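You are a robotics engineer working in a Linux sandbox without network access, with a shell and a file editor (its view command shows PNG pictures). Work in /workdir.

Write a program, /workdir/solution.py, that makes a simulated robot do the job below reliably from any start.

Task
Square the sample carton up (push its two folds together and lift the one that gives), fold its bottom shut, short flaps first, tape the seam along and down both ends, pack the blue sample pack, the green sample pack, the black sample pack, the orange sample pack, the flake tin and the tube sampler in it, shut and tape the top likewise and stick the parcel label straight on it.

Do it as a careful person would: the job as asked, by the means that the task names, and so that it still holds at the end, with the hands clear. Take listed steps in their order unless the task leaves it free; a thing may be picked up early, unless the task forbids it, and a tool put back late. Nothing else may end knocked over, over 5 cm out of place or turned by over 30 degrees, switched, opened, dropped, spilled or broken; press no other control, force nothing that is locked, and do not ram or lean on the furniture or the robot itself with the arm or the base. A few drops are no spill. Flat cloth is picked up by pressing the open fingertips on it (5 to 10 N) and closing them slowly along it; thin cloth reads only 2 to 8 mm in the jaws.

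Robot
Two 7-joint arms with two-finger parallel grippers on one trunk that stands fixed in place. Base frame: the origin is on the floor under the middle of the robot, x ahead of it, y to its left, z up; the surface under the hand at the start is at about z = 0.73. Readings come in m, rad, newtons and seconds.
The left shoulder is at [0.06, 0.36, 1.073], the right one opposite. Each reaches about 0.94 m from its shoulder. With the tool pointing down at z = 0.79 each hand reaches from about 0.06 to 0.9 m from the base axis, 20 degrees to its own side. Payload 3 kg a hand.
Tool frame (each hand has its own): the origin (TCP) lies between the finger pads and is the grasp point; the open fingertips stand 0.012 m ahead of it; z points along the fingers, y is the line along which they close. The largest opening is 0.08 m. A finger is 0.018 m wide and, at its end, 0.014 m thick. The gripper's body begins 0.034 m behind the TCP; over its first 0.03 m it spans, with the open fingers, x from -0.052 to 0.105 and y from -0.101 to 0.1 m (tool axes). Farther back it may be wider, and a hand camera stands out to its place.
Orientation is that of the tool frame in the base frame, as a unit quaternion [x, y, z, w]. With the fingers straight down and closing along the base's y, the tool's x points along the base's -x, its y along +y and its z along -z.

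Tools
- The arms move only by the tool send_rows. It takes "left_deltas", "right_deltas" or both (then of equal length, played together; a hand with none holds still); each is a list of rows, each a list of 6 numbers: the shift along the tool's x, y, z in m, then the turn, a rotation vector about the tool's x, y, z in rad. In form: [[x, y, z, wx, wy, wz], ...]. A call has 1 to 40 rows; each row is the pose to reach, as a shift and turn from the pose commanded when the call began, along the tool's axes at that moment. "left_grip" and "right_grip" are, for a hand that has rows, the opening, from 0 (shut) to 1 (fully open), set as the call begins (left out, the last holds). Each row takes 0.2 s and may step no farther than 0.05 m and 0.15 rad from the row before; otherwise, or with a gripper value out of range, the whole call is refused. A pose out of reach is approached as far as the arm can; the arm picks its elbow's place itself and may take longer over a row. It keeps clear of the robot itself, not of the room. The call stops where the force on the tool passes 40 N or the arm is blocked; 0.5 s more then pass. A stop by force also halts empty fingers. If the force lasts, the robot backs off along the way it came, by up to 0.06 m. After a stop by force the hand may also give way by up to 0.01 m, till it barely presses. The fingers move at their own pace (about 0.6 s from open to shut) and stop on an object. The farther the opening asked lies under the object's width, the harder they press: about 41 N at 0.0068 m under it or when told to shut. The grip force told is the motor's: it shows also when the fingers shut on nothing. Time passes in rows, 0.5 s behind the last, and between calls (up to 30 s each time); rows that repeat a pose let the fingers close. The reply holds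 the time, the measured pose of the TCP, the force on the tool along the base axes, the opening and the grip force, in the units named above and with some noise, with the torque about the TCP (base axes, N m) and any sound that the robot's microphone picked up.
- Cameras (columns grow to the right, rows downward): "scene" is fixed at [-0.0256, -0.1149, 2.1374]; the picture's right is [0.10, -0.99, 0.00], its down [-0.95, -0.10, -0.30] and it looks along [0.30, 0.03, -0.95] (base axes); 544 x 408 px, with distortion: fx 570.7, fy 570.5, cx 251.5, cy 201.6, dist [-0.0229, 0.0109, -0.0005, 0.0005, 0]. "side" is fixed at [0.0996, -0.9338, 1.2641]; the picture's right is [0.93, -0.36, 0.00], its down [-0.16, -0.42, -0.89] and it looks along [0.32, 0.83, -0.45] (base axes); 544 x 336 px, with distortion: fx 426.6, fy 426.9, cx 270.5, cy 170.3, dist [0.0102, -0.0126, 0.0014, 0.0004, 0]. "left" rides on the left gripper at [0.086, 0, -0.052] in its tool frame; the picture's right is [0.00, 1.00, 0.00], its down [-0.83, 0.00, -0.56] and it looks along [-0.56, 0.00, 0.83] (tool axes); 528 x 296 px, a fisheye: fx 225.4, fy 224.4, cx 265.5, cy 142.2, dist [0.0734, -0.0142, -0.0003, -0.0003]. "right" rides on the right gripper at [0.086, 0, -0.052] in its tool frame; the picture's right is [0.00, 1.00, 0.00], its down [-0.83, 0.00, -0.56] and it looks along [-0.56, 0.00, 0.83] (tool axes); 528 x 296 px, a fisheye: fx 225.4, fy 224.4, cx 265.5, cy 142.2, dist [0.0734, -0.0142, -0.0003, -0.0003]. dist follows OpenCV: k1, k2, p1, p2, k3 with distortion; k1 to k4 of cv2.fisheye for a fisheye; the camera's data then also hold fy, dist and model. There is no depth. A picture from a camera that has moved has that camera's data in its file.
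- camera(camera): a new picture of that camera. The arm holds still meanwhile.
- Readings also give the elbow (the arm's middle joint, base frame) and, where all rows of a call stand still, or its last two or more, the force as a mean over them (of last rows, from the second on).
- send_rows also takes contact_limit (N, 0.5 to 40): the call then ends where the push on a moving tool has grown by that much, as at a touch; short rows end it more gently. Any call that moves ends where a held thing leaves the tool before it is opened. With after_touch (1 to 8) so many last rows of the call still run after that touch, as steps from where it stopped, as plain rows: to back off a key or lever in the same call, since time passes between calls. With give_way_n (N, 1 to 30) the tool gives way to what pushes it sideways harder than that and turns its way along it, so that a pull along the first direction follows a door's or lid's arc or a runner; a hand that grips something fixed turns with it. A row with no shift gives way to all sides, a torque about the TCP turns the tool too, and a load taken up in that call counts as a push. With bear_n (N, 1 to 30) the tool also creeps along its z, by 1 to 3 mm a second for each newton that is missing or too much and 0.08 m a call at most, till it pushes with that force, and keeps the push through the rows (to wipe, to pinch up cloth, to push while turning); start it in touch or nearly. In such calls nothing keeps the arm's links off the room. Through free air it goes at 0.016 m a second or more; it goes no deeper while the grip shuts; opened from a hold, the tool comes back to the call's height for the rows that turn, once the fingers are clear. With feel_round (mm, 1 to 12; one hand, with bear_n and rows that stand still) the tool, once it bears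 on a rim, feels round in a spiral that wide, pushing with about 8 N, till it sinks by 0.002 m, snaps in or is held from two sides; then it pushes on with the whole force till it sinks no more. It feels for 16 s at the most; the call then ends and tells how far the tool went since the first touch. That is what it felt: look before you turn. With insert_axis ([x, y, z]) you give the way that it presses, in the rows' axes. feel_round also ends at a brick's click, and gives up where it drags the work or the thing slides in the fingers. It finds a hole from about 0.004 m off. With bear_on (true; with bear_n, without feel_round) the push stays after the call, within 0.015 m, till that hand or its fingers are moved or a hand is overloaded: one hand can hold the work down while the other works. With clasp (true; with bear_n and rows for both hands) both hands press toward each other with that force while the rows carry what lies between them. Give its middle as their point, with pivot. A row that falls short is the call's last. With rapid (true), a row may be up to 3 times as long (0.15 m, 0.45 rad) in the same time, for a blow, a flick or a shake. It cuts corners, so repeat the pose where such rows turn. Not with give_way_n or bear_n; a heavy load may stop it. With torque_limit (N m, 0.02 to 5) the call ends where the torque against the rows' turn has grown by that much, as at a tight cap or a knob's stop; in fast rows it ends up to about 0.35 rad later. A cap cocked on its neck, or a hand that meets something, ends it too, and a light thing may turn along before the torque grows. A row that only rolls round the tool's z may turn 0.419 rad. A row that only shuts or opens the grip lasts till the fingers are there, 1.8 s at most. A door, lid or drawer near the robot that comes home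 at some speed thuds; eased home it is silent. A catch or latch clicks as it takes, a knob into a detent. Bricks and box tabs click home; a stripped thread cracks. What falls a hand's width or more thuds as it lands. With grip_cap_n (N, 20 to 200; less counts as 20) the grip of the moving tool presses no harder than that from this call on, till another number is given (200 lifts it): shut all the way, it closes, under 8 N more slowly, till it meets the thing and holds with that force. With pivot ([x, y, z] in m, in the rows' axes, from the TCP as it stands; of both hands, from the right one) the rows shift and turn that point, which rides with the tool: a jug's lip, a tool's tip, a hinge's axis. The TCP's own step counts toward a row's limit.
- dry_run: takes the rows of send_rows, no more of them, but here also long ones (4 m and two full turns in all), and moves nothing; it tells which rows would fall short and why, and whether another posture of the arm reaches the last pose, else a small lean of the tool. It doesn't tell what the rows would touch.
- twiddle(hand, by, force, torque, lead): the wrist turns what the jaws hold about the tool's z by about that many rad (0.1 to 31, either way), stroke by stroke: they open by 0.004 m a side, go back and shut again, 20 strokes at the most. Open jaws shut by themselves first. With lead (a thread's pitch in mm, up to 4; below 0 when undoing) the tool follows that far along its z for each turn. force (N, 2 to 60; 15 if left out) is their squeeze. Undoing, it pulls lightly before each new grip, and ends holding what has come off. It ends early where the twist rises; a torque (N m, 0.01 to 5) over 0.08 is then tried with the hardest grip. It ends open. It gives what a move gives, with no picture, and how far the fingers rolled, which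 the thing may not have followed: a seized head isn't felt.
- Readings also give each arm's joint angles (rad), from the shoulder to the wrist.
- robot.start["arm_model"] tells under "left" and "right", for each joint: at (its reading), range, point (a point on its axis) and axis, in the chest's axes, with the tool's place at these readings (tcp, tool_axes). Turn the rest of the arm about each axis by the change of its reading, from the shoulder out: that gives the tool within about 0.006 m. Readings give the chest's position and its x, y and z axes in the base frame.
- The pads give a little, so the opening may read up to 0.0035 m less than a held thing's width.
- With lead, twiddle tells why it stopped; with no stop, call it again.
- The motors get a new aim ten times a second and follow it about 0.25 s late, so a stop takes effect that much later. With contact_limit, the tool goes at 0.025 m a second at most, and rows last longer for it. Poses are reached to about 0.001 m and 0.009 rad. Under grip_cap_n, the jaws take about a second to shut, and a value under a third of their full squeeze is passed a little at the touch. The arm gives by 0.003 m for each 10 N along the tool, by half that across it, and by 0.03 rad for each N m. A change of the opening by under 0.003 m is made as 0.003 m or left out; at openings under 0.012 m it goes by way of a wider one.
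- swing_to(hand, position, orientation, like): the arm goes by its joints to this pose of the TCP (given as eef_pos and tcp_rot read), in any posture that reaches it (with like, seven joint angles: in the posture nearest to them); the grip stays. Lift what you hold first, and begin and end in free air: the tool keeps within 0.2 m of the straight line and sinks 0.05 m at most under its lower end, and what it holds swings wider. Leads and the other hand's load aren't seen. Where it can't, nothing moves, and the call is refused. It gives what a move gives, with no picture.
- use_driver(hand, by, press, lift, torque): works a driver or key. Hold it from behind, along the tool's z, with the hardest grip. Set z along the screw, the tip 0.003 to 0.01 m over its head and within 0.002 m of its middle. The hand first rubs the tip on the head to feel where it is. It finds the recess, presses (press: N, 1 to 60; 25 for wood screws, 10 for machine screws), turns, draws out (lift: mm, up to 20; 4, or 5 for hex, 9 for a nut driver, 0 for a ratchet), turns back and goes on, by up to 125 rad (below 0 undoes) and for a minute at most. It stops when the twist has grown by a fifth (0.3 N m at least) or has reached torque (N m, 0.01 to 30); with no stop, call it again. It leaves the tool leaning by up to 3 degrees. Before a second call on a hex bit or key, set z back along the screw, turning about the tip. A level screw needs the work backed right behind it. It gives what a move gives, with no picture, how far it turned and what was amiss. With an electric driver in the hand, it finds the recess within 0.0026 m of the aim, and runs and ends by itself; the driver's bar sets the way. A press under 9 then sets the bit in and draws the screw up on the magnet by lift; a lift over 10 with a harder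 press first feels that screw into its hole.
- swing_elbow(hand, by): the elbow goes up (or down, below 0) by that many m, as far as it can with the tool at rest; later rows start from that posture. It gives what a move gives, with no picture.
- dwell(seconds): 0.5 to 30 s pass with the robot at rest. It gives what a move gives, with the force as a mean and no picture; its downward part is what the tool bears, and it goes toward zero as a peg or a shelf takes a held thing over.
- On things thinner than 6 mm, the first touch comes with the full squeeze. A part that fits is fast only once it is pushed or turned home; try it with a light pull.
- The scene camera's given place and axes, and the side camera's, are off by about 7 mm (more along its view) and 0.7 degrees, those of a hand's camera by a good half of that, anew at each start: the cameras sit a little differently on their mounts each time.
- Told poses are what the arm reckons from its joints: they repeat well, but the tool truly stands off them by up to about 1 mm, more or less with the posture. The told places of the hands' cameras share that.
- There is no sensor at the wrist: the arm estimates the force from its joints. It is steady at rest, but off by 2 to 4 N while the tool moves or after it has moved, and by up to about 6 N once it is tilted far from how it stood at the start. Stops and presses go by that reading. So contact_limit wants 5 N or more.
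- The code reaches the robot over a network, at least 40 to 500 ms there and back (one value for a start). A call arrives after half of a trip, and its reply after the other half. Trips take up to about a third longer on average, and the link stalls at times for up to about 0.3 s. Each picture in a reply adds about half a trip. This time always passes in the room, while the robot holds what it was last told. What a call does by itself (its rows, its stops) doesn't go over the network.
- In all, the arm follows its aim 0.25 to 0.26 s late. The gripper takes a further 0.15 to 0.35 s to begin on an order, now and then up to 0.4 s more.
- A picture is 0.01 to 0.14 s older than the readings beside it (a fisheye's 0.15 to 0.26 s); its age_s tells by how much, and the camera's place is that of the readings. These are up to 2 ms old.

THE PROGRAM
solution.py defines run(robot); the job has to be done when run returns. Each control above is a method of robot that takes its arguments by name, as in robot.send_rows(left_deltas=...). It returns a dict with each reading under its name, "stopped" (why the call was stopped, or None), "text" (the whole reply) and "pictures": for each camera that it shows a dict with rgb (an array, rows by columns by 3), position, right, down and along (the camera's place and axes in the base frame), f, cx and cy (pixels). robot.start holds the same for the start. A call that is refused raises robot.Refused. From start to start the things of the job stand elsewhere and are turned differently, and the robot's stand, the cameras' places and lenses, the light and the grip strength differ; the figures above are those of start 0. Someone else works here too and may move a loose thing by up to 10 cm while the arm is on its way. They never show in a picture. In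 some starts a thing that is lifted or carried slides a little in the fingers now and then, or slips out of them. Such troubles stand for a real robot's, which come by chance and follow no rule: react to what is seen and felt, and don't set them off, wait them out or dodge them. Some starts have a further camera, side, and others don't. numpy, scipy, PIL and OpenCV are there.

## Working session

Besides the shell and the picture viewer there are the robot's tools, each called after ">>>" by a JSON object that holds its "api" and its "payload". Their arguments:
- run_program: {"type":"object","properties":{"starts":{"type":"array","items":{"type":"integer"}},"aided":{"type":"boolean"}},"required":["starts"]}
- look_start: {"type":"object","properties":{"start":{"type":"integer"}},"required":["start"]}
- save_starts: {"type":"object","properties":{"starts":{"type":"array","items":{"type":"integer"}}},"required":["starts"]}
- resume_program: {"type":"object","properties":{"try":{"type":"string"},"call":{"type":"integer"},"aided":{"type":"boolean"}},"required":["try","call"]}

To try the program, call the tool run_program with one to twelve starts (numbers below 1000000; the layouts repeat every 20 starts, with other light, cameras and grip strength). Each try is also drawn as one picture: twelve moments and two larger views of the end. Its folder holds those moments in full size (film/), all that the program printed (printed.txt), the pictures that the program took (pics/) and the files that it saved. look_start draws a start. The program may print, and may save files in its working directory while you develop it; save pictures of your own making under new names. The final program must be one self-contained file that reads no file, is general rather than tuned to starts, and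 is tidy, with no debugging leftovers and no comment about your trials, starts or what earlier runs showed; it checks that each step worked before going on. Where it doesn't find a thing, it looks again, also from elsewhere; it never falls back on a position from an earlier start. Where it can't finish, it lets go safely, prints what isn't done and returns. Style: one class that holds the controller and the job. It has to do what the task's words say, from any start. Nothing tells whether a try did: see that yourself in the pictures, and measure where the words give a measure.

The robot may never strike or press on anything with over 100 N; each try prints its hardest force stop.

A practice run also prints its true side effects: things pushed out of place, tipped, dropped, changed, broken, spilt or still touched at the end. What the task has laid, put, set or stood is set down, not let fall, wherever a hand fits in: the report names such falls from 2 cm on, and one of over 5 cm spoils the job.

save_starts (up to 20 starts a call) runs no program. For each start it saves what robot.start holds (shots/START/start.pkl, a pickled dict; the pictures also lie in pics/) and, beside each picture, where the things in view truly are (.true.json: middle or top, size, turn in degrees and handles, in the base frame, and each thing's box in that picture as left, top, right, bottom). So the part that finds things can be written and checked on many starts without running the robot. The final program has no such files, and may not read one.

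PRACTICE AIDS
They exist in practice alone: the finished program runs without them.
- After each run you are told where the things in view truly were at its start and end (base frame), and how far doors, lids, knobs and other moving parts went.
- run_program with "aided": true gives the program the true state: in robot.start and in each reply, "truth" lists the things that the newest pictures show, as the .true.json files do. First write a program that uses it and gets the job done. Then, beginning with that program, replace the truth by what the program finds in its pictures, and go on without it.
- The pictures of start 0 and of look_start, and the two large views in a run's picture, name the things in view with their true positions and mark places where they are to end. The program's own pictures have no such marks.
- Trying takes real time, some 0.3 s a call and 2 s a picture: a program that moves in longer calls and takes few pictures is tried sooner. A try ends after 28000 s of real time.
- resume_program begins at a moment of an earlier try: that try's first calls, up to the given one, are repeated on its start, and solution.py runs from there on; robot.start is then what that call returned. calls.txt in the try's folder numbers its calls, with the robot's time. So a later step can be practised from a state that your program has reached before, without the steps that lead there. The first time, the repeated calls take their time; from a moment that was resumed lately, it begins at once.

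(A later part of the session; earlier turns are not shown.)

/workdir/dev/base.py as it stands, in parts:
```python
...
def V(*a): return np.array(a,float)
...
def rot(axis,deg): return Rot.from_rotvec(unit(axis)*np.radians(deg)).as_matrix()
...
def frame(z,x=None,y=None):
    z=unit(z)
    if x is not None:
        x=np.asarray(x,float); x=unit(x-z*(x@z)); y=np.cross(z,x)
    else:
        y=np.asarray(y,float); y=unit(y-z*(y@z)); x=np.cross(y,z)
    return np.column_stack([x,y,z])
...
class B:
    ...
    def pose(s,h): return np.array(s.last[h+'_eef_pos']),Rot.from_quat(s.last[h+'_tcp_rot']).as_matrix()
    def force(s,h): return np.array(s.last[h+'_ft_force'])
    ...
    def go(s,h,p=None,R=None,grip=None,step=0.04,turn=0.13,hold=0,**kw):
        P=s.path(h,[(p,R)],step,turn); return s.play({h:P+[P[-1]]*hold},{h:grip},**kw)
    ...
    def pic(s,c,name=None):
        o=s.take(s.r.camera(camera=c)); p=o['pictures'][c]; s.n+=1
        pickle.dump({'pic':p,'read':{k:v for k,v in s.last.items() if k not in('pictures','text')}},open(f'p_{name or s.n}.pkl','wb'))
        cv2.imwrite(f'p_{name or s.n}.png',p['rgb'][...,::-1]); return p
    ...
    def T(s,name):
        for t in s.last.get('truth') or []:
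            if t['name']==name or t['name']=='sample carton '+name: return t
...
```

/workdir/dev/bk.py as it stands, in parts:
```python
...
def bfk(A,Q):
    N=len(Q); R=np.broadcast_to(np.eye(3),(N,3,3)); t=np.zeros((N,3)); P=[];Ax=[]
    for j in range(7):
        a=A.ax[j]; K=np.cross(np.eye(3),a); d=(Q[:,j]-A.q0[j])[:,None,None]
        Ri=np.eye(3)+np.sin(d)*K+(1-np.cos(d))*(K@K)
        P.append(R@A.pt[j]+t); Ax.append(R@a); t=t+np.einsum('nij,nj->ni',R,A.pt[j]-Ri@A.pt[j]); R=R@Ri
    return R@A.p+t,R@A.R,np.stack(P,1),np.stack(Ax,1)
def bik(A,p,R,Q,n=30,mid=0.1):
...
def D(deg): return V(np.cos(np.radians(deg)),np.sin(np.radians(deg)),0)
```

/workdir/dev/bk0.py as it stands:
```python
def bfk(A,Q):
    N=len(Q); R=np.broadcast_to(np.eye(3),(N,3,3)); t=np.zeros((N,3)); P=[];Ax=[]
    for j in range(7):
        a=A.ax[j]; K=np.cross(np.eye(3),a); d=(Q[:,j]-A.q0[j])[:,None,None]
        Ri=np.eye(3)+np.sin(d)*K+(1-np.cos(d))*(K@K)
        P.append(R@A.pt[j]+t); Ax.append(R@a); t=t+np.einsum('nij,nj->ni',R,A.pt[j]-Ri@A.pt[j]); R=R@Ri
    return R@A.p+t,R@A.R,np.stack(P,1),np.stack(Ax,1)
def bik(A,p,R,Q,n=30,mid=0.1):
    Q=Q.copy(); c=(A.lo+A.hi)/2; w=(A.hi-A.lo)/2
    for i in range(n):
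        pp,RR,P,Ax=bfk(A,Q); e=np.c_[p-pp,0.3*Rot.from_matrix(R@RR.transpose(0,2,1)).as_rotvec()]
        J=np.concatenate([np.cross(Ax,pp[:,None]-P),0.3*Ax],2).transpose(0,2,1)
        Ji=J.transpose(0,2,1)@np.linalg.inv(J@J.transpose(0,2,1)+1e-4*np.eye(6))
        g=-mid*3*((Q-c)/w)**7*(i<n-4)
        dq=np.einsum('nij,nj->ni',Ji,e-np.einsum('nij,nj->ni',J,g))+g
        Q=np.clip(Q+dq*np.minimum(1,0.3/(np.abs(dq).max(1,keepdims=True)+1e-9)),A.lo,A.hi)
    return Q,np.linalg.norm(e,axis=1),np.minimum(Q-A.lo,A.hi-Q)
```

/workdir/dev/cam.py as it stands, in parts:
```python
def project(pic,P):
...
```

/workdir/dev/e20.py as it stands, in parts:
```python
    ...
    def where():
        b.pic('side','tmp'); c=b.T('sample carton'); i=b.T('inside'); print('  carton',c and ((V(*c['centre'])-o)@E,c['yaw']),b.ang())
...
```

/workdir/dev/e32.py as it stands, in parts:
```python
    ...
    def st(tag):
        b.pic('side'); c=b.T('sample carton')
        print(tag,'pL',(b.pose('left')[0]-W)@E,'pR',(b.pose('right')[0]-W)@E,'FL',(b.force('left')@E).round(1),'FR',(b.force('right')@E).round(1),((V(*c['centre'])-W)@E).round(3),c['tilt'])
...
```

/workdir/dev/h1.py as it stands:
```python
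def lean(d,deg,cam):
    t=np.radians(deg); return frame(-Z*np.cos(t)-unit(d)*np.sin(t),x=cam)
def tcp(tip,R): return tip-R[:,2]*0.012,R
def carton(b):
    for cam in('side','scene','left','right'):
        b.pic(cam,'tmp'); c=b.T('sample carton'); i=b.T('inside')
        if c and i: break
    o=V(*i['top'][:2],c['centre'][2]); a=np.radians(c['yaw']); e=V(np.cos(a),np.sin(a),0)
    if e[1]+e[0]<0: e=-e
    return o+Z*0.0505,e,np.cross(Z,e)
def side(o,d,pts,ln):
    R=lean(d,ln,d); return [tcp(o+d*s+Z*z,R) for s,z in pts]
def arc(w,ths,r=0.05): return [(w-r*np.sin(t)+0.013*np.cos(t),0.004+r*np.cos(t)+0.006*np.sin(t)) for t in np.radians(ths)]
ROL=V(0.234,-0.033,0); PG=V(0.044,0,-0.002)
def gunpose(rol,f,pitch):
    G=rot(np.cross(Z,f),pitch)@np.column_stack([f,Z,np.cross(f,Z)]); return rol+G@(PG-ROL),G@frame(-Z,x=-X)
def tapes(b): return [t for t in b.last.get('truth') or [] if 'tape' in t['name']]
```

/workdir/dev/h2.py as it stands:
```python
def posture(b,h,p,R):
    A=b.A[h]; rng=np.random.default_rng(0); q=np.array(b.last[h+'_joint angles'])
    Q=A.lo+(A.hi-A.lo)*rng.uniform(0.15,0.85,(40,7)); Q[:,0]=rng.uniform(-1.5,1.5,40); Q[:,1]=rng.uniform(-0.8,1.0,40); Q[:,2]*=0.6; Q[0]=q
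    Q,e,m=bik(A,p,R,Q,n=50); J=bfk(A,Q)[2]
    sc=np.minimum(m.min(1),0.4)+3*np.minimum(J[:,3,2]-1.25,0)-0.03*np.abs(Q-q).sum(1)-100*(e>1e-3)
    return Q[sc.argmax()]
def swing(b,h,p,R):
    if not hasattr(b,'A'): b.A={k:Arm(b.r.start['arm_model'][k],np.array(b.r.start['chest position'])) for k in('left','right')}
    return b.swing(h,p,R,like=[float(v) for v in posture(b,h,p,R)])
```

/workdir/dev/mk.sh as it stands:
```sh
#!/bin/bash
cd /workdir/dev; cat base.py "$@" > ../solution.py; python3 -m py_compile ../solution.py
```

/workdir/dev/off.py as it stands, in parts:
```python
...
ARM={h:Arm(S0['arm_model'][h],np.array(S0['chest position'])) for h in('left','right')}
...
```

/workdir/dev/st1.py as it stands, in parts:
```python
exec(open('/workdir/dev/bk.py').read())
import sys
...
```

>>> {"api": "resume_program", "payload": {"try": "030_start6", "call": 327, "aided": true}}

```text
start 6: the program crashed; ended at 696 s after 14 calls; force stops 0; side effects: none; picture: runs/039_start6/film.png
truly, at the start (base frame, m): sample carton middle [0.462, -0.043, 0.732], turned -86.0 degrees; sample pack middle [0.351, 0.16, 0.752], turned 0.0 degrees; sample carton inside top [0.417, -0.046, 0.813], turned -86.0 degrees; sample pack middle [0.439, 0.16, 0.752], turned 0.0 degrees; sample pack middle [0.527, 0.16, 0.752], turned 0.0 degrees; sample pack middle [0.615, 0.16, 0.752], turned 0.0 degrees; flake tin middle [0.402, 0.282, 0.753], turned -90.0 degrees; tube sampler middle [0.552, 0.282, 0.757], turned -90.0 degrees; parcel label middle [0.527, -0.57, 0.805], turned -89.0 degrees; sample board middle [0.482, 0.212, 0.735], turned -90.0 degrees; sample carton back top flap middle [0.564, -0.196, 0.741], turned to 0.1 degrees (shut 90.0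, open 0.0); sample carton back wall middle [0.473, -0.202, 0.741], turned to 178.0 degrees (shut 90.0, open 0.0); red tape gun middle [0.509, -0.404, 0.759], turned -8.0 degrees; sample carton right wall middle [0.475, -0.237, 0.735], turned to 2.0 degrees (shut 90.0, open 0.0); muslin middle [0.663, 0.44, 0.752], its own corners [[0.67, 0.476, 0.731], [0.763, 0.472, 0.75], [0.599, 0.44, 0.772], [0.529, 0.456, 0.735]], 20% lying open; sample carton back bottom flap middle [0.382, -0.209, 0.741], turned to 0.1 degrees (shut 90.0, open 0.0)
truly, at the end (base frame, m): sample carton middle [0.394, -0.071, 0.861], turned -131.0 degrees; sample pack middle [0.353, 0.168, 0.752], turned 2.0 degrees; sample carton inside top [0.455, -0.125, 0.906], turned -131.0 degrees; sample pack middle [0.443, 0.187, 0.752], turned -2.0 degrees; sample pack middle [0.528, 0.175, 0.752], turned 1.0 degrees; sample pack middle [0.616, 0.175, 0.752], turned 1.0 degrees; flake tin middle [0.401, 0.292, 0.753], turned -88.0 degrees; tube sampler middle [0.551, 0.296, 0.757], turned -89.0 degrees; parcel label middle [0.527, -0.57, 0.805], turned -89.0 degrees; sample carton back wall middle [0.517, -0.179, 0.861], turned to 90.3 degrees (shut 90.0, open 0.0); sample carton front bottom flap middle [0.424, -0.098, 0.912], turned to 90.3 degrees (shut 90.0, open 0.0); sample carton back bottom flap middle [0.486, -0.152, 0.913], turned to 89.4 degrees (shut 90.0, open 0.0); sample carton front top flap middle [0.394, -0.071, 0.77], turned to 0.1 degrees (shut 90.0, open 0.0); sample carton back top flap middle [0.516, -0.179, 0.77], turned to 0.9 degrees (shut 90.0, open 0.0); sample carton left bottom flap middle [0.505, -0.067, 0.908], turned to 90.0 degrees (shut 90.0, open 0.0); sample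 carton right bottom flap middle [0.405, -0.182, 0.908], turned to 90.0 degrees (shut 90.0, open 0.0)
truly, parts that move: sample carton back top flap turns from 90 (shut) to 0 (open) degrees: 0.1 at the start, 0.1 to 1 on the way, 0.9 at the end; sample carton back wall turns from 90 (shut) to 0 (open) degrees: 178 at the start, 90.3 to 178 on the way, 90.3 at the end; sample carton right wall turns from 90 (shut) to 0 (open) degrees: 2 at the start, 2 to 89.7 on the way, 89.7 at the end; sample carton back bottom flap turns from 90 (shut) to 0 (open) degrees: 0.1 at the start, 0.1 to 89.5 on the way, 89.4 at the end; sample carton left bottom flap turns from 90 (shut) to 0 (open) degrees: 90 at the start, 90 to 90 on the way, 90 at the end; sample carton left wall turns from 90 (shut) to 0 (open) degrees: 89.7 at the start, 89.7 to 89.7 on the way, 89.7 at the end; sample carton front bottom flap turns from 90 (shut) to 0 (open) degrees: 90.3 at the start, 90.3 to 90.3 on the way, 90.3 at the end; sample carton right bottom flap turns from 90 (shut) to 0 (open) degrees: 90 at the start, 90 to 90 on the way, 90 at the end
sq pL [0.0006 0.0984 0.1487] pR [ 0.0002 -0.098   0.1504] FL [ 0.2  3.1 -1.3] FR [-2.  -5.   0.7] [0.    0.082 0.131] 90
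e pL [0.0104 0.0984 0.149 ] pR [ 0.0104 -0.0978  0.1506] FL [-0.3  3.1  0.3] FR [-2.6 -5.1  1. ] [0.    0.082 0.131] 90
z pL [0.0107 0.0982 0.1644] pR [ 0.0101 -0.098   0.1657] FL [-2.   2.6 -0.4] FR [-1.9 -5.5  1.5] [-0.001  0.082  0.131] 90
back pL [0.0011 0.0986 0.1488] pR [ 0.0001 -0.0977  0.1506] FL [ 1.   4.2 -1.6] FR [-3.6 -5.9  2.5] [-0.001  0.082  0.131] 90
   ! left hand out of reach, approached as far as the arm can: row 3 (row 3: joint 5 at its end (1 is at the shoulder); short by 0.0 m and 0.052 rad)
Traceback (most recent call last):
  File "solution.py", line 179, in run
    two([(0.02,c,be)],gl=0.7,gr=0.7,hold=1)
    ~~~^^^^^^^^^^^^^^^^^^^^^^^^^^^^^^^^^^^^
  File "solution.py", line 175, in two
    def two(args,**kw): return b.both([hand(1,*a) for a in args],[hand(-1,*a) for a in args],**kw)
                               ~~~~~~^^^^^^^^^^^^^^^^^^^^^^^^^^^^^^^^^^^^^^^^^^^^^^^^^^^^^^^^^^^^^
  File "solution.py", line 68, in both
    return s.play({h:p+[p[-1]]*(n-len(p)) for h,p in P.items()},{'left':gl,'right':gr},**kw)
           ~~~~~~^^^^^^^^^^^^^^^^^^^^^^^^^^^^^^^^^^^^^^^^^^^^^^^^^^^^^^^^^^^^^^^^^^^^^^^^^^^
  File "solution.py", line 53, in play
    raise RuntimeError('short '+o['text'][-300:])
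RuntimeError: short 8, -0.3668, 1.2439]
left joints allow a turn about the tool's z of: [2.443, -3.665]
right joints allow a turn about the tool's z of: [4.538, -2.269]
chest position: [-0.0, -0.0, 1.0731]
chest axes: [[1.0, 0.0, -0.0001], [0.0, 1.0, 0.0001], [0.0001, -0.0001, 1.0]]
stops so far: 8, the hardest at 56 N
```

```bash
cd /workdir/dev; cat > e31.py <<'E'
def run(robot):
    b=B(robot); b.take=lambda o,t=b.take: t({**o,'text':''}) and o
    o,e,n=carton(b); E=np.c_[e,n,Z]; o=o-e*0.06-n*0.05
    swing(b,'right',o+Z*0.1,frame(-Z,x=-n))
    R0=frame(-Z,x=-n); R1=frame(-Z,x=-e); sg=1
    for name,g,R in [('y%d'%a,0.4,rot(e,a)@R0) for a in(25,32,38,45,55)]+[('x%d'%a,0,rot(e,a)@R1) for a in(45,60,70)]:
        b.go('right',o+Z*0.035,R,grip=g); b.go('right',o+Z*0.022,step=0.005,hold=2); f0=b.force('right')
        b.go('right',o,step=0.004,contact_limit=8); b.go('right',b.cmd['right'][0]-Z*0.003,hold=2); f1=b.force('right')-f0
        b.pic('side'); c0=V(*b.T('sample carton')['centre'])
        b.go('right',b.cmd['right'][0]+e*0.01*sg,step=0.002,hold=0); f2=b.force('right')-f0; sg=-sg
        b.pic('side'); c1=V(*b.T('sample carton')['centre']); o=o+(c1-c0)
        print(name,'z',round(b.pose('right')[0][2]-o[2],4),(f1@E).round(1),(f2@E).round(1),'moved',(c1-c0)@E)
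        b.go('right',b.cmd['right'][0]+Z*0.02)
E
./mk.sh h1.py kin.py bk0.py h2.py e31.py
```

```text
(no output)
```

>>> {"api": "resume_program", "payload": {"try": "030_start6", "call": 327, "aided": true}}

```text
start 6: the program ran to its end; ended at 741 s after 66 calls; force stops 0; side effects: none; picture: runs/040_start6/film.png
truly, at the start (base frame, m): sample carton middle [0.462, -0.043, 0.732], turned -86.0 degrees; sample pack middle [0.351, 0.16, 0.752], turned 0.0 degrees; sample carton inside top [0.417, -0.046, 0.813], turned -86.0 degrees; sample pack middle [0.439, 0.16, 0.752], turned 0.0 degrees; sample pack middle [0.527, 0.16, 0.752], turned 0.0 degrees; sample pack middle [0.615, 0.16, 0.752], turned 0.0 degrees; flake tin middle [0.402, 0.282, 0.753], turned -90.0 degrees; tube sampler middle [0.552, 0.282, 0.757], turned -90.0 degrees; parcel label middle [0.527, -0.57, 0.805], turned -89.0 degrees; sample board middle [0.482, 0.212, 0.735], turned -90.0 degrees; sample carton back top flap middle [0.564, -0.196, 0.741], turned to 0.1 degrees (shut 90.0, open 0.0); sample carton back wall middle [0.473, -0.202, 0.741], turned to 178.0 degrees (shut 90.0, open 0.0); red tape gun middle [0.509, -0.404, 0.759], turned -8.0 degrees; sample carton right wall middle [0.475, -0.237, 0.735], turned to 2.0 degrees (shut 90.0, open 0.0); muslin middle [0.663, 0.44, 0.752], its own corners [[0.67, 0.476, 0.731], [0.763, 0.472, 0.75], [0.599, 0.44, 0.772], [0.529, 0.456, 0.735]], 20% lying open; sample carton back bottom flap middle [0.382, -0.209, 0.741], turned to 0.1 degrees (shut 90.0, open 0.0)
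truly, at the end (base frame, m): sample carton middle [0.399, -0.074, 0.861], turned -133.0 degrees; sample pack middle [0.353, 0.168, 0.752], turned 2.0 degrees; sample carton inside top [0.459, -0.13, 0.906], turned -133.0 degrees; sample pack middle [0.443, 0.187, 0.752], turned -2.0 degrees; sample pack middle [0.528, 0.175, 0.752], turned 1.0 degrees; sample pack middle [0.616, 0.175, 0.752], turned 1.0 degrees; flake tin middle [0.401, 0.292, 0.753], turned -88.0 degrees; tube sampler middle [0.551, 0.296, 0.757], turned -89.0 degrees; parcel label middle [0.527, -0.57, 0.805], turned -89.0 degrees; sample carton right bottom flap middle [0.406, -0.186, 0.908], turned to 89.9 degrees (shut 90.0, open 0.0); sample carton back bottom flap middle [0.488, -0.158, 0.912], turned to 89.6 degrees (shut 90.0, open 0.0); sample carton back wall middle [0.518, -0.186, 0.861], turned to 90.3 degrees (shut 90.0, open 0.0); sample carton front bottom flap middle [0.428, -0.102, 0.912], turned to 90.2 degrees (shut 90.0, open 0.0); sample carton right wall middle [0.379, -0.216, 0.861], turned to 89.7 degrees (shut 90.0, open 0.0); sample carton left bottom flap middle [0.51, -0.074, 0.908], turned to 89.9 degrees (shut 90.0, open 0.0); sample carton back top flap middle [0.517, -0.186, 0.77], turned to 1.0 degrees (shut 90.0, open 0.0)
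truly, parts that move: sample carton back top flap turns from 90 (shut) to 0 (open) degrees: 0.1 at the start, 0.1 to 1.5 on the way, 1 at the end; sample carton back wall turns from 90 (shut) to 0 (open) degrees: 178 at the start, 90.3 to 178 on the way, 90.3 at the end; sample carton right wall turns from 90 (shut) to 0 (open) degrees: 2 at the start, 2 to 89.7 on the way, 89.7 at the end; sample carton back bottom flap turns from 90 (shut) to 0 (open) degrees: 0.1 at the start, 0.1 to 89.6 on the way, 89.6 at the end; sample carton left bottom flap turns from 90 (shut) to 0 (open) degrees: 90 at the start, 89.9 to 90 on the way, 89.9 at the end; sample carton left wall turns from 90 (shut) to 0 (open) degrees: 89.7 at the start, 89.7 to 89.7 on the way, 89.7 at the end; sample carton front bottom flap turns from 90 (shut) to 0 (open) degrees: 90.3 at the start, 90.2 to 90.3 on the way, 90.2 at the end; sample carton right bottom flap turns from 90 (shut) to 0 (open) degrees: 90 at the start, 89.9 to 90 on the way, 89.9 at the end
y25 z 0.0173 [-1.4  0.8  7.3] [-3.9  0.4  8.3] moved [ 0.0091 -0.0013  0.    ]
y32 z 0.0162 [-3.2  0.7  7.8] [ 0.8 -0.1  6.6] moved [-0.005  -0.0004  0.002 ]
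y38 z 0.0154 [-1.6  2.2  9.6] [-5.8 -1.2 10.1] moved [ 0.0085 -0.0006  0.    ]
y45 z 0.0143 [-0.9 -2.1  8.3] [ 3.6 -0.8 10.2] moved [-0.0064 -0.0003  0.002 ]
y55 z 0.0128 [-0.9 -1.3  9.7] [-0.2 -0.8 11.8] moved [0. 0. 0.]
x45 z 0.0123 [-0.8  1.   9.2] [ 5.4  1.8 13.7] moved [-0.0056  0.0004  0.005 ]
x60 z 0.0098 [-2.4  0.3 10.1] [-5.8  0.4 12.5] moved [0.0092 0.0001 0.    ]
x70 z 0.0061 [-3.1 -0.3  9.1] [ 3.3 -0.9 14.1] moved [-0.0056  0.0004  0.005 ]
```

```bash
cd /workdir/dev
cat > st.py <<'E'
exec(open('/workdir/dev/bk.py').read())
def rate(h,cands,S=12,ez=1.1,flip=True):
    A=ARM[h]; rng=np.random.default_rng(0); N=len(cands)
    Q=A.lo+(A.hi-A.lo)*rng.uniform(0.15,0.85,(N*S,7)); Q[:,0]=rng.uniform(-1.5,1.5,len(Q)); Q[:,1]=rng.uniform(-0.8,1.0,len(Q)); Q[:,2]*=0.6
    best=np.full(len(Q),9.0)
    for k in range(len(cands[0])):
        p=np.repeat([c[k][0] for c in cands],S,0); R=np.repeat([c[k][1] for c in cands],S,0); Q0=Q
        Q,e,m=bik(A,p,R,Q,n=60 if k==0 else 20)
        mm=np.where(e<1e-3,m.min(1),-1)
        if k: mm=np.where(np.abs(Q-Q0).max(1)>0.9,-1,mm)
        else: QS=Q
        _,_,J,_=bfk(A,Q); mm=np.where(J[:,3,2]>ez,mm,-1)
        best=np.minimum(best,mm)
    i=best.reshape(N,S).argmax(1)+np.arange(N)*S
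    return best[i],QS[i],Q[i]
def fm(b): return ' '.join('  .' if v<0.03 else '%3.1f'%v for v in b)
E
cat > st2.py <<'E'
exec(open('/workdir/dev/st.py').read())
be=np.radians(35); T0=range(-90,1,15)
def hand(W,ax,half,sg,th):
    r=rot(ax,th)@Z; R=frame(-(sg*ax*np.cos(be)+r*np.sin(be)),x=sg*ax*np.sin(be)-r*np.cos(be))
    return W+Z*0.14+sg*ax*(half+0.015),R
print(list(T0))
for W in ((0.42,-0.08),(0.5,-0.08),(0.57,-0.08)):
  for kind,ps in (('n',-20),('n',0),('n',15),('n',30),('n',45),('e',45),('e',60),('e',90)):
    ax=D(ps+90) if kind=='n' else D(ps); half=0.083 if kind=='n' else 0.118
    print(W,kind,'%3d'%ps,*['  | '+h[0]+' '+fm(rate(h,[[hand(V(*W,0.73),ax,half,sg,t0+t) for t in range(0,91,15)] for t0 in T0])[0]) for h,sg in(('left',1),('right',-1))])
E
time python3 st2.py
```

```text
[-90, -75, -60, -45, -30, -15, 0]
(0.42, -0.08) n -20   | l   .   . 0.2 0.3 0.6 0.7 0.8   | r   .   .   .   . 0.1 0.1 0.2
(0.42, -0.08) n   0   | l 0.0   .   . 0.2 0.4 0.5 0.6   | r 0.1   . 0.1 0.1 0.2 0.3 0.4
(0.42, -0.08) n  15   | l   .   .   .   . 0.1 0.3 0.5   | r   .   . 0.1 0.2 0.4 0.5 0.6
(0.42, -0.08) n  30   | l   .   .   .   .   . 0.0 0.2   | r   .   . 0.4 0.4 0.5 0.6 0.8
(0.42, -0.08) n  45   | l 0.0   .   .   .   .   . 0.1   | r   .   . 0.4 0.6 0.7 0.8 0.7
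(0.42, -0.08) e  45   | l   .   . 0.3 0.6 0.6 0.6   .   | r   .   .   .   .   .   .   .
(0.42, -0.08) e  60   | l   .   . 0.2 0.4 0.7 0.8 0.7   | r   .   .   .   .   .   . 0.0
(0.42, -0.08) e  90   | l 0.1   .   . 0.2 0.4 0.5 0.5   | r   .   . 0.1 0.1 0.2 0.3 0.3
(0.5, -0.08) n -20   | l   . 0.0 0.2 0.3 0.7 0.8 0.7   | r 0.0   .   . 0.1 0.3 0.4 0.4
(0.5, -0.08) n   0   | l 0.1   .   . 0.3 0.5 0.7 0.7   | r   .   . 0.2 0.3 0.4 0.5 0.6
(0.5, -0.08) n  15   | l   .   .   .   . 0.2 0.5 0.7   | r   .   . 0.2 0.5 0.6 0.7 0.8
(0.5, -0.08) n  30   | l   .   .   .   .   . 0.2 0.4   | r   .   . 0.3 0.6 0.8 0.7 0.6
(0.5, -0.08) n  45   | l 0.1   .   .   .   . 0.1 0.1   | r   .   . 0.4 0.6 0.6   .   .
(0.5, -0.08) e  45   | l   . 0.1 0.4   .   .   .   .   | r   .   .   .   .   .   . 0.2
(0.5, -0.08) e  60   | l   . 0.1 0.2 0.5 0.6 0.6   .   | r   .   .   .   . 0.1 0.2 0.3
(0.5, -0.08) e  90   | l 0.1   . 0.1 0.3 0.6 0.7 0.7   | r   .   . 0.2 0.3 0.4 0.5 0.6
(0.57, -0.08) n -20   | l   . 0.1 0.2 0.5 0.6 0.5   .   | r 0.1   .   . 0.3 0.5 0.6 0.6
(0.57, -0.08) n   0   | l   .   . 0.1 0.4 0.6 0.8 0.8   | r   .   . 0.2 0.4 0.6 0.7 0.8
(0.57, -0.08) n  15   | l   .   .   . 0.1 0.4 0.7 0.8   | r   . 0.0 0.4 0.5 0.7 0.7 0.6
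(0.57, -0.08) n  30   | l   .   .   .   . 0.0 0.3 0.5   | r   .   . 0.4 0.5 0.6   .   .
(0.57, -0.08) n  45   | l 0.2   .   .   .   . 0.1 0.2   | r   .   . 0.4   .   .   .   .
(0.57, -0.08) e  45   | l   .   .   .   .   .   .   .   | r   .   .   .   .   . 0.1 0.4
(0.57, -0.08) e  60   | l   . 0.1 0.1 0.5   .   .   .   | r   .   .   .   . 0.3 0.4 0.5
(0.57, -0.08) e  90   | l   .   . 0.1 0.4 0.7 0.8 0.8   | r   .   . 0.2 0.4 0.6 0.7 0.8
real	0m9.570s
user	0m9.314s
sys	0m0.147s
```

```bash
cd /workdir
cat > /tmp/a.py <<'E'
import pickle,numpy as np
S=pickle.load(open('runs/033_start0/survey.pkl','rb')); T=S['truth']
c=T['sample carton']; a=np.radians(c['yaw']); E=np.array([[np.cos(a),np.sin(a),0],[-np.sin(a),np.cos(a),0],[0,0,1]]); o=np.array([*c['centre'][:2],0.73])
for n,t in sorted(T.items()):
    print(n[-18:],(E@(np.array(t.get('centre',t.get('top')))-o)).round(4),{k:v for k,v in t.items() if k in('size','yaw','foot_top_z','now','handles')})
for tag,c,p,t in S['shots']: print(tag,c,p['position'].round(3),p['along'].round(2),end=' | ')
E
python3 /tmp/a.py
cat > /tmp/b.py <<'E'
exec(open('/workdir/dev/off.py').read())
S=pickle.load(open('runs/034_start8/survey.pkl','rb'))
ims=[cv2.resize(p['rgb'][...,::-1],None,fx=1.5,fy=1.5,interpolation=cv2.INTER_CUBIC) for tag,c,p,t in S['shots'] if tag in('c',0)]
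cv2.imwrite('v/a.png',np.vstack([np.hstack(ims[:2]),np.hstack(ims[2:])]))
E
python3 /tmp/b.py
```

```text
carton leaflet [0.0282 0.3335 0.133 ] {'size': [0.42, 0.193, 0.265], 'yaw': -82.0, 'foot_top_z': [0.73, 0.995]}
filter flannel [0.4488 0.3019 0.02  ] {}
flake tin [-0.3116 -0.0825  0.023 ] {'size': [0.056, 0.08, 0.024], 'yaw': -91.0, 'foot_top_z': [0.741, 0.765]}
label feeder [0.5147 0.077  0.037 ] {'size': [0.12, 0.118, 0.075], 'yaw': -90.0, 'foot_top_z': [0.73, 0.805]}
muslin [-0.4921  0.1734  0.022 ] {}
parcel label [0.5152 0.051  0.075 ] {'size': [0.076, 0.114, 0.0], 'yaw': -90.0, 'foot_top_z': [0.804, 0.806]}
red tape gun [ 0.3623 -0.0137  0.029 ] {'size': [0.307, 0.125, 0.058], 'yaw': 3.0, 'foot_top_z': [0.73, 0.788], 'handles': [[0.269, -0.383, 0.759]]}
sample board [-0.243  -0.0012  0.005 ] {'size': [0.22, 0.33, 0.011], 'yaw': -91.0, 'foot_top_z': [0.73, 0.741]}
sample carton [0.    0.    0.002] {'size': [0.23, 0.101, 0.004], 'yaw': -91.0, 'foot_top_z': [0.73, 0.733]}
rton back top flap [0.1594 0.0918 0.011 ] {'handles': [[0.502, -0.161, 0.741]], 'now': 0.0}
e carton back wall [ 0.16   -0.0002  0.011 ] {'now': 178.0}
 front bottom flap [-0.0004 -0.091   0.002 ] {'handles': [[0.258, 0.041, 0.732]], 'now': 0.0}
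ton front top flap [-0.0006  0.091   0.002 ] {'handles': [[0.505, -0.001, 0.732]], 'now': 0.0}
mple carton inside [-0.0002 -0.045   0.083 ] {'size': [0.218, 0.148], 'yaw': -91.0}
n left bottom flap [-0.0355 -0.0876  0.008 ] {'handles': [[0.262, 0.013, 0.739]], 'now': 0.0}
rton left top flap [-0.0355  0.0874  0.008 ] {'handles': [[0.501, 0.034, 0.738]], 'now': 0.0}
e carton left wall [-0.035   0.0004  0.008 ] {'now': 2.0}
 right bottom flap [ 0.1946 -0.0876  0.005 ] {'handles': [[0.258, -0.166, 0.734]], 'now': -0.0}
ton right top flap [0.1945 0.0874 0.005 ] {'handles': [[0.497, -0.196, 0.735]], 'now': -0.0}
 carton right wall [0.195  0.0004 0.005 ] {'now': 2.0}
sample pack [-0.1913  0.1307  0.022 ] {'size': [0.056, 0.103, 0.023], 'yaw': -1.0, 'foot_top_z': [0.741, 0.764]}
tube sampler [-0.3132  0.0675  0.027 ] {'size': [0.045, 0.106, 0.033], 'yaw': -91.0, 'foot_top_z': [0.741, 0.774]}
park scene [-0.026 -0.115  2.137] [ 0.3   0.03 -0.95] | park side [ 0.1   -0.934  1.264] [ 0.32  0.83 -0.45] | 0 left [0.224 0.264 1.009] [ 0.56 -0.   -0.83] | 0 right [ 0.235 -0.454  1.008] [ 0.56 -0.   -0.83] | 1 left [0.349 0.101 1.008] [ 0.14  0.54 -0.83] | 1 right [ 0.346 -0.296  1.009] [ 0.19 -0.53 -0.83] | 2 left [0.335 0.423 1.008] [ 0.19 -0.53 -0.83] | 2 right [ 0.36  -0.617  1.008] [ 0.14  0.54 -0.83] | 3 left [0.386 0.283 1.04 ] [ 0.02 -0.07 -1.  ] | 3 right [ 0.399 -0.474  1.039] [ 0.02  0.07 -1.  ] | c left [0.362 0.146 1.078] [ 0.1  -0.55 -0.83] | c right [ 0.383 -0.32   1.078] [ 0.05  0.56 -0.83] | 
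```

View /workdir/v/a.png

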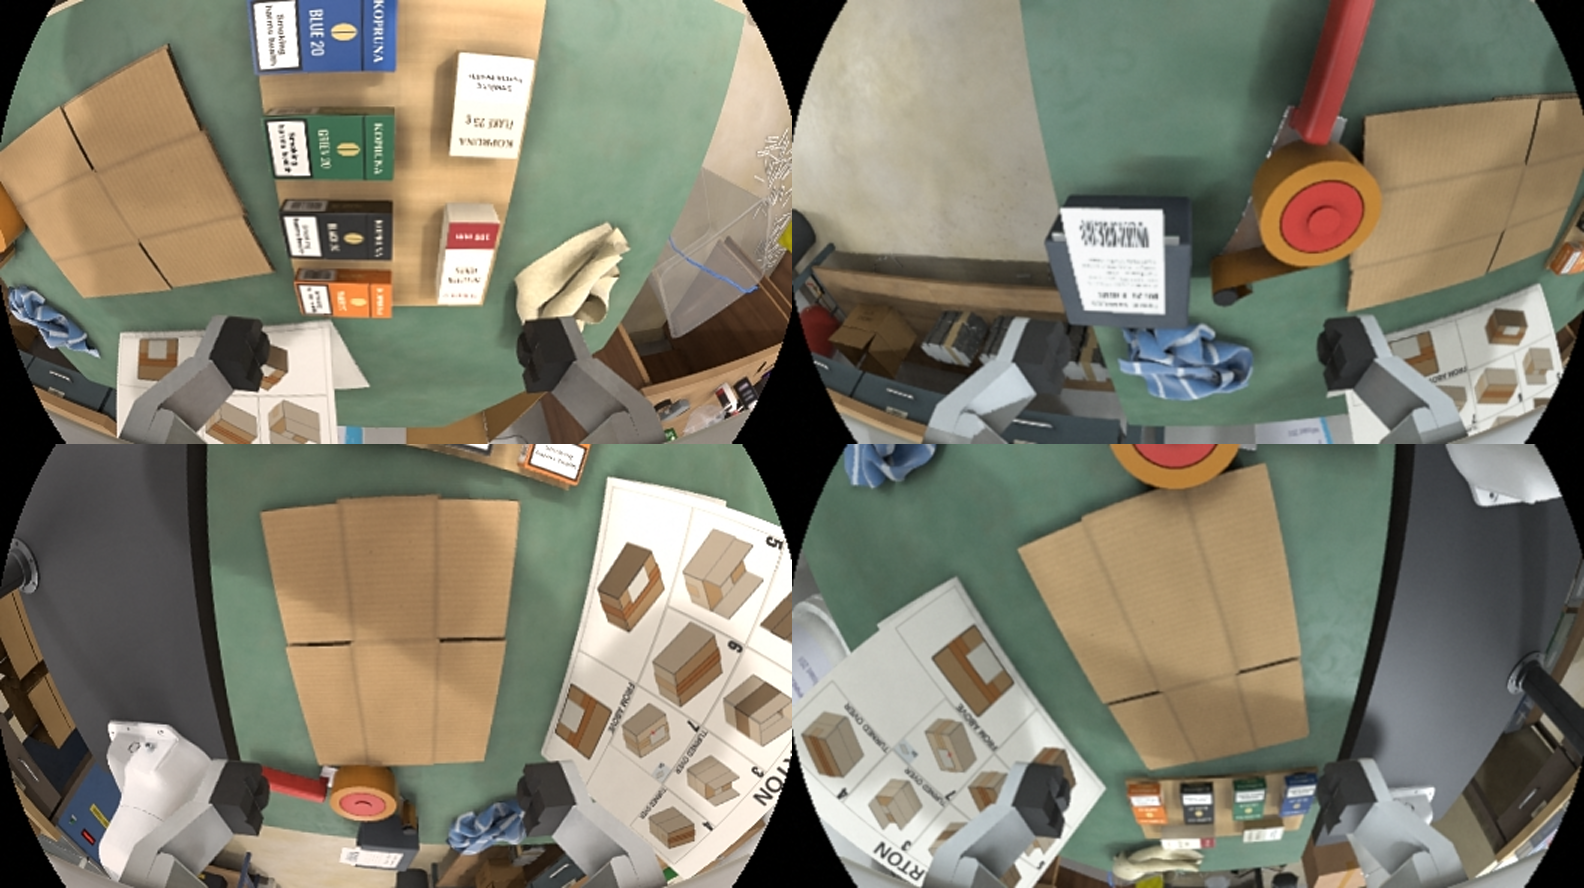

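```bash
cd /workdir; cat > dev/sv.py <<'E'
exec(open('/workdir/dev/off.py').read())
import glob
SV={int(f.split('start')[1].split('/')[0]):pickle.load(open(f,'rb')) for f in sorted(glob.glob('/workdir/runs/03[34]_*/survey.pkl'))}
def D(deg): return V(np.cos(np.radians(deg)),np.sin(np.radians(deg)),0)
def packs(S):
    P={}
    for tag,c,p,T in S['shots']:
        for t in T or []:
            if t['name']=='sample pack': P[round(t['centre'][0],2)]=t
    return [P[k] for k in sorted(P)]
E
cat > /tmp/a.py <<'E'
exec(open('/workdir/dev/sv.py').read())
def col(p,P,r=0.006):
    g=np.array([P+V(a,b,0) for a in np.linspace(-r,r,5) for b in np.linspace(-r,r,5)]); uv=project(p,g).round().astype(int)
    if (uv<0).any() or (uv[:,0]>527).any() or (uv[:,1]>295).any(): return None
    return np.median(p['rgb'][uv[:,1],uv[:,0]],0)
for k,S in SV.items():
    T=S['truth']; pk=packs(S)
    c=V(*T['sample carton']['centre']); b=V(*T['sample board']['centre']); 
    pts={'table':b+V(0,0.16,0) if 0 else b+V(-0.1,0.17,0),'card':c+V(0.02,0,0.008),'wood':b+V(0,0.06,0.006)}
    for n,t in zip('BGKO',pk): pts[n]=V(*t['centre'])+V(0.018,0.012,0.012)
    pts['tin']=V(*T['flake tin']['centre'])+V(0,0.02,0.012); pts['tube']=V(*T['tube sampler']['centre'])+V(0.02,0.016,0.016)
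    for tag,cam,p,_ in S['shots']:
        if cam=='left' and tag in(1,3):
            o=[]
            for n,P in pts.items():
                v=col(p,P,0.004)
                o.append(n+(' %4d%4d%4d'%(100*np.log((v[0]+8)/(v[1]+8)),100*np.log((v[2]+8)/(v[1]+8)),v[1]) if v is not None else ' '*13))
            print('%2d'%k,'|'.join(o))
E
python3 /tmp/a.py
```

```text
 0 table  -17  -9 106|card             |wood   15 -27 129|B  -33  46  65|G  -29  -9 102|K   -2   3  42|O   57 -71 100|tin   -1  -3 184|tube    1  -5 204
 0 table  -16  -7 101|card   17 -27  76|wood   15 -27 119|B  -39  51  57|G  -57 -21  90|K   -1   3  44|O   58 -77  92|tin    0  -4 167|tube    1  -6 191
 9 table  -11 -13  94|card             |wood   21 -30 111|B   -7  23 104|G  -40 -19  86|K    4   0  32|O   59 -65  84|tin    3  -4 173|tube    5  -6 160
 9 table   -9 -10  79|card             |wood   21 -33  91|B  -33  49  51|G  -54 -24  66|K    2   2  25|O    3   0  43|tin    5  -7 139|tube    5  -8 158
12 table  -16  -8 157|card             |wood   14 -25 175|B  -10  22 188|G  -26  -8 174|K   -2   2  60|O   54 -58 134|tin   -4  -3 209|tube   -8  -7 169
12 table  -14  -7 100|card             |wood   16 -26 116|B  -39  50  66|G  -63 -21  81|K   -4   4  37|O    0   2  37|tin    0  -2 172|tube    2  -5 176
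13 table  -18 -16 120|card             |wood   13 -34 140|B  -13  19 144|G  -49 -25 113|K   -3  -3  45|O   52 -67 110|tin    0  -9 201|tube    0  -9 215
13 table  -17 -15  96|card   18 -32  83|wood   16 -34 104|B  -39  46  62|G  -68 -29  77|K   -5  -2  31|O   59 -84  76|tin    3 -12 142|tube    6 -19 137
17 table  -15 -14 104|card             |wood   15 -33 120|B   -6  13 141|G  -32 -14 105|K   -2  -2  39|O   57 -71  92|tin    0  -8 176|tube    2  -9 196
17 table  -14 -13  90|card   19 -30  86|wood   16 -32 101|B  -36  44  61|G  -65 -28  73|K    0   0  30|O   60 -83  75|tin    1  -7 160|tube    2 -11 172
 4 table  -17 -15 127|card             |wood   15 -32 137|B  -14  23 129|G  -49 -22 109|K    3   0  45|O   -7 -25  99|tin  -18 -14 120|tube  -18 -17  97
 4 table  -15 -12  84|card             |wood   16 -30  87|B  -37  48  50|G  -56 -25  64|K   12 -16  38|O   -3   1 175|tin    0  -7 142|tube    2  -9 163
 5 table  -23  -6 129|card             |wood    8 -23 144|B  -16  23 122|G  -28  -2 155|K   -9   6  50|O   48 -53 108|tin  -14  -2 151|tube   -7  -4 184
 5 table  -21  -5 125|card             |wood    9 -24 139|B  -46  53  62|G  -71 -20  98|K   -9   7  46|O   44 -61  97|tin   -5   0 205|tube   -3  -2 231
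 8 table  -11 -13 153|card             |wood   18 -30 174|B  -20  35  99|G   -6  -6 190|K    2  -1  63|O   57 -78 134|tin    4  -7 240|tube    6  -6 206
 8 table  -12 -14 144|card             |wood   19 -32 153|B  -31  43  70|G  -61 -28 105|K    1  -1  47|O   62 -82 108|tin    4  -8 234|tube    0  -8 255
```

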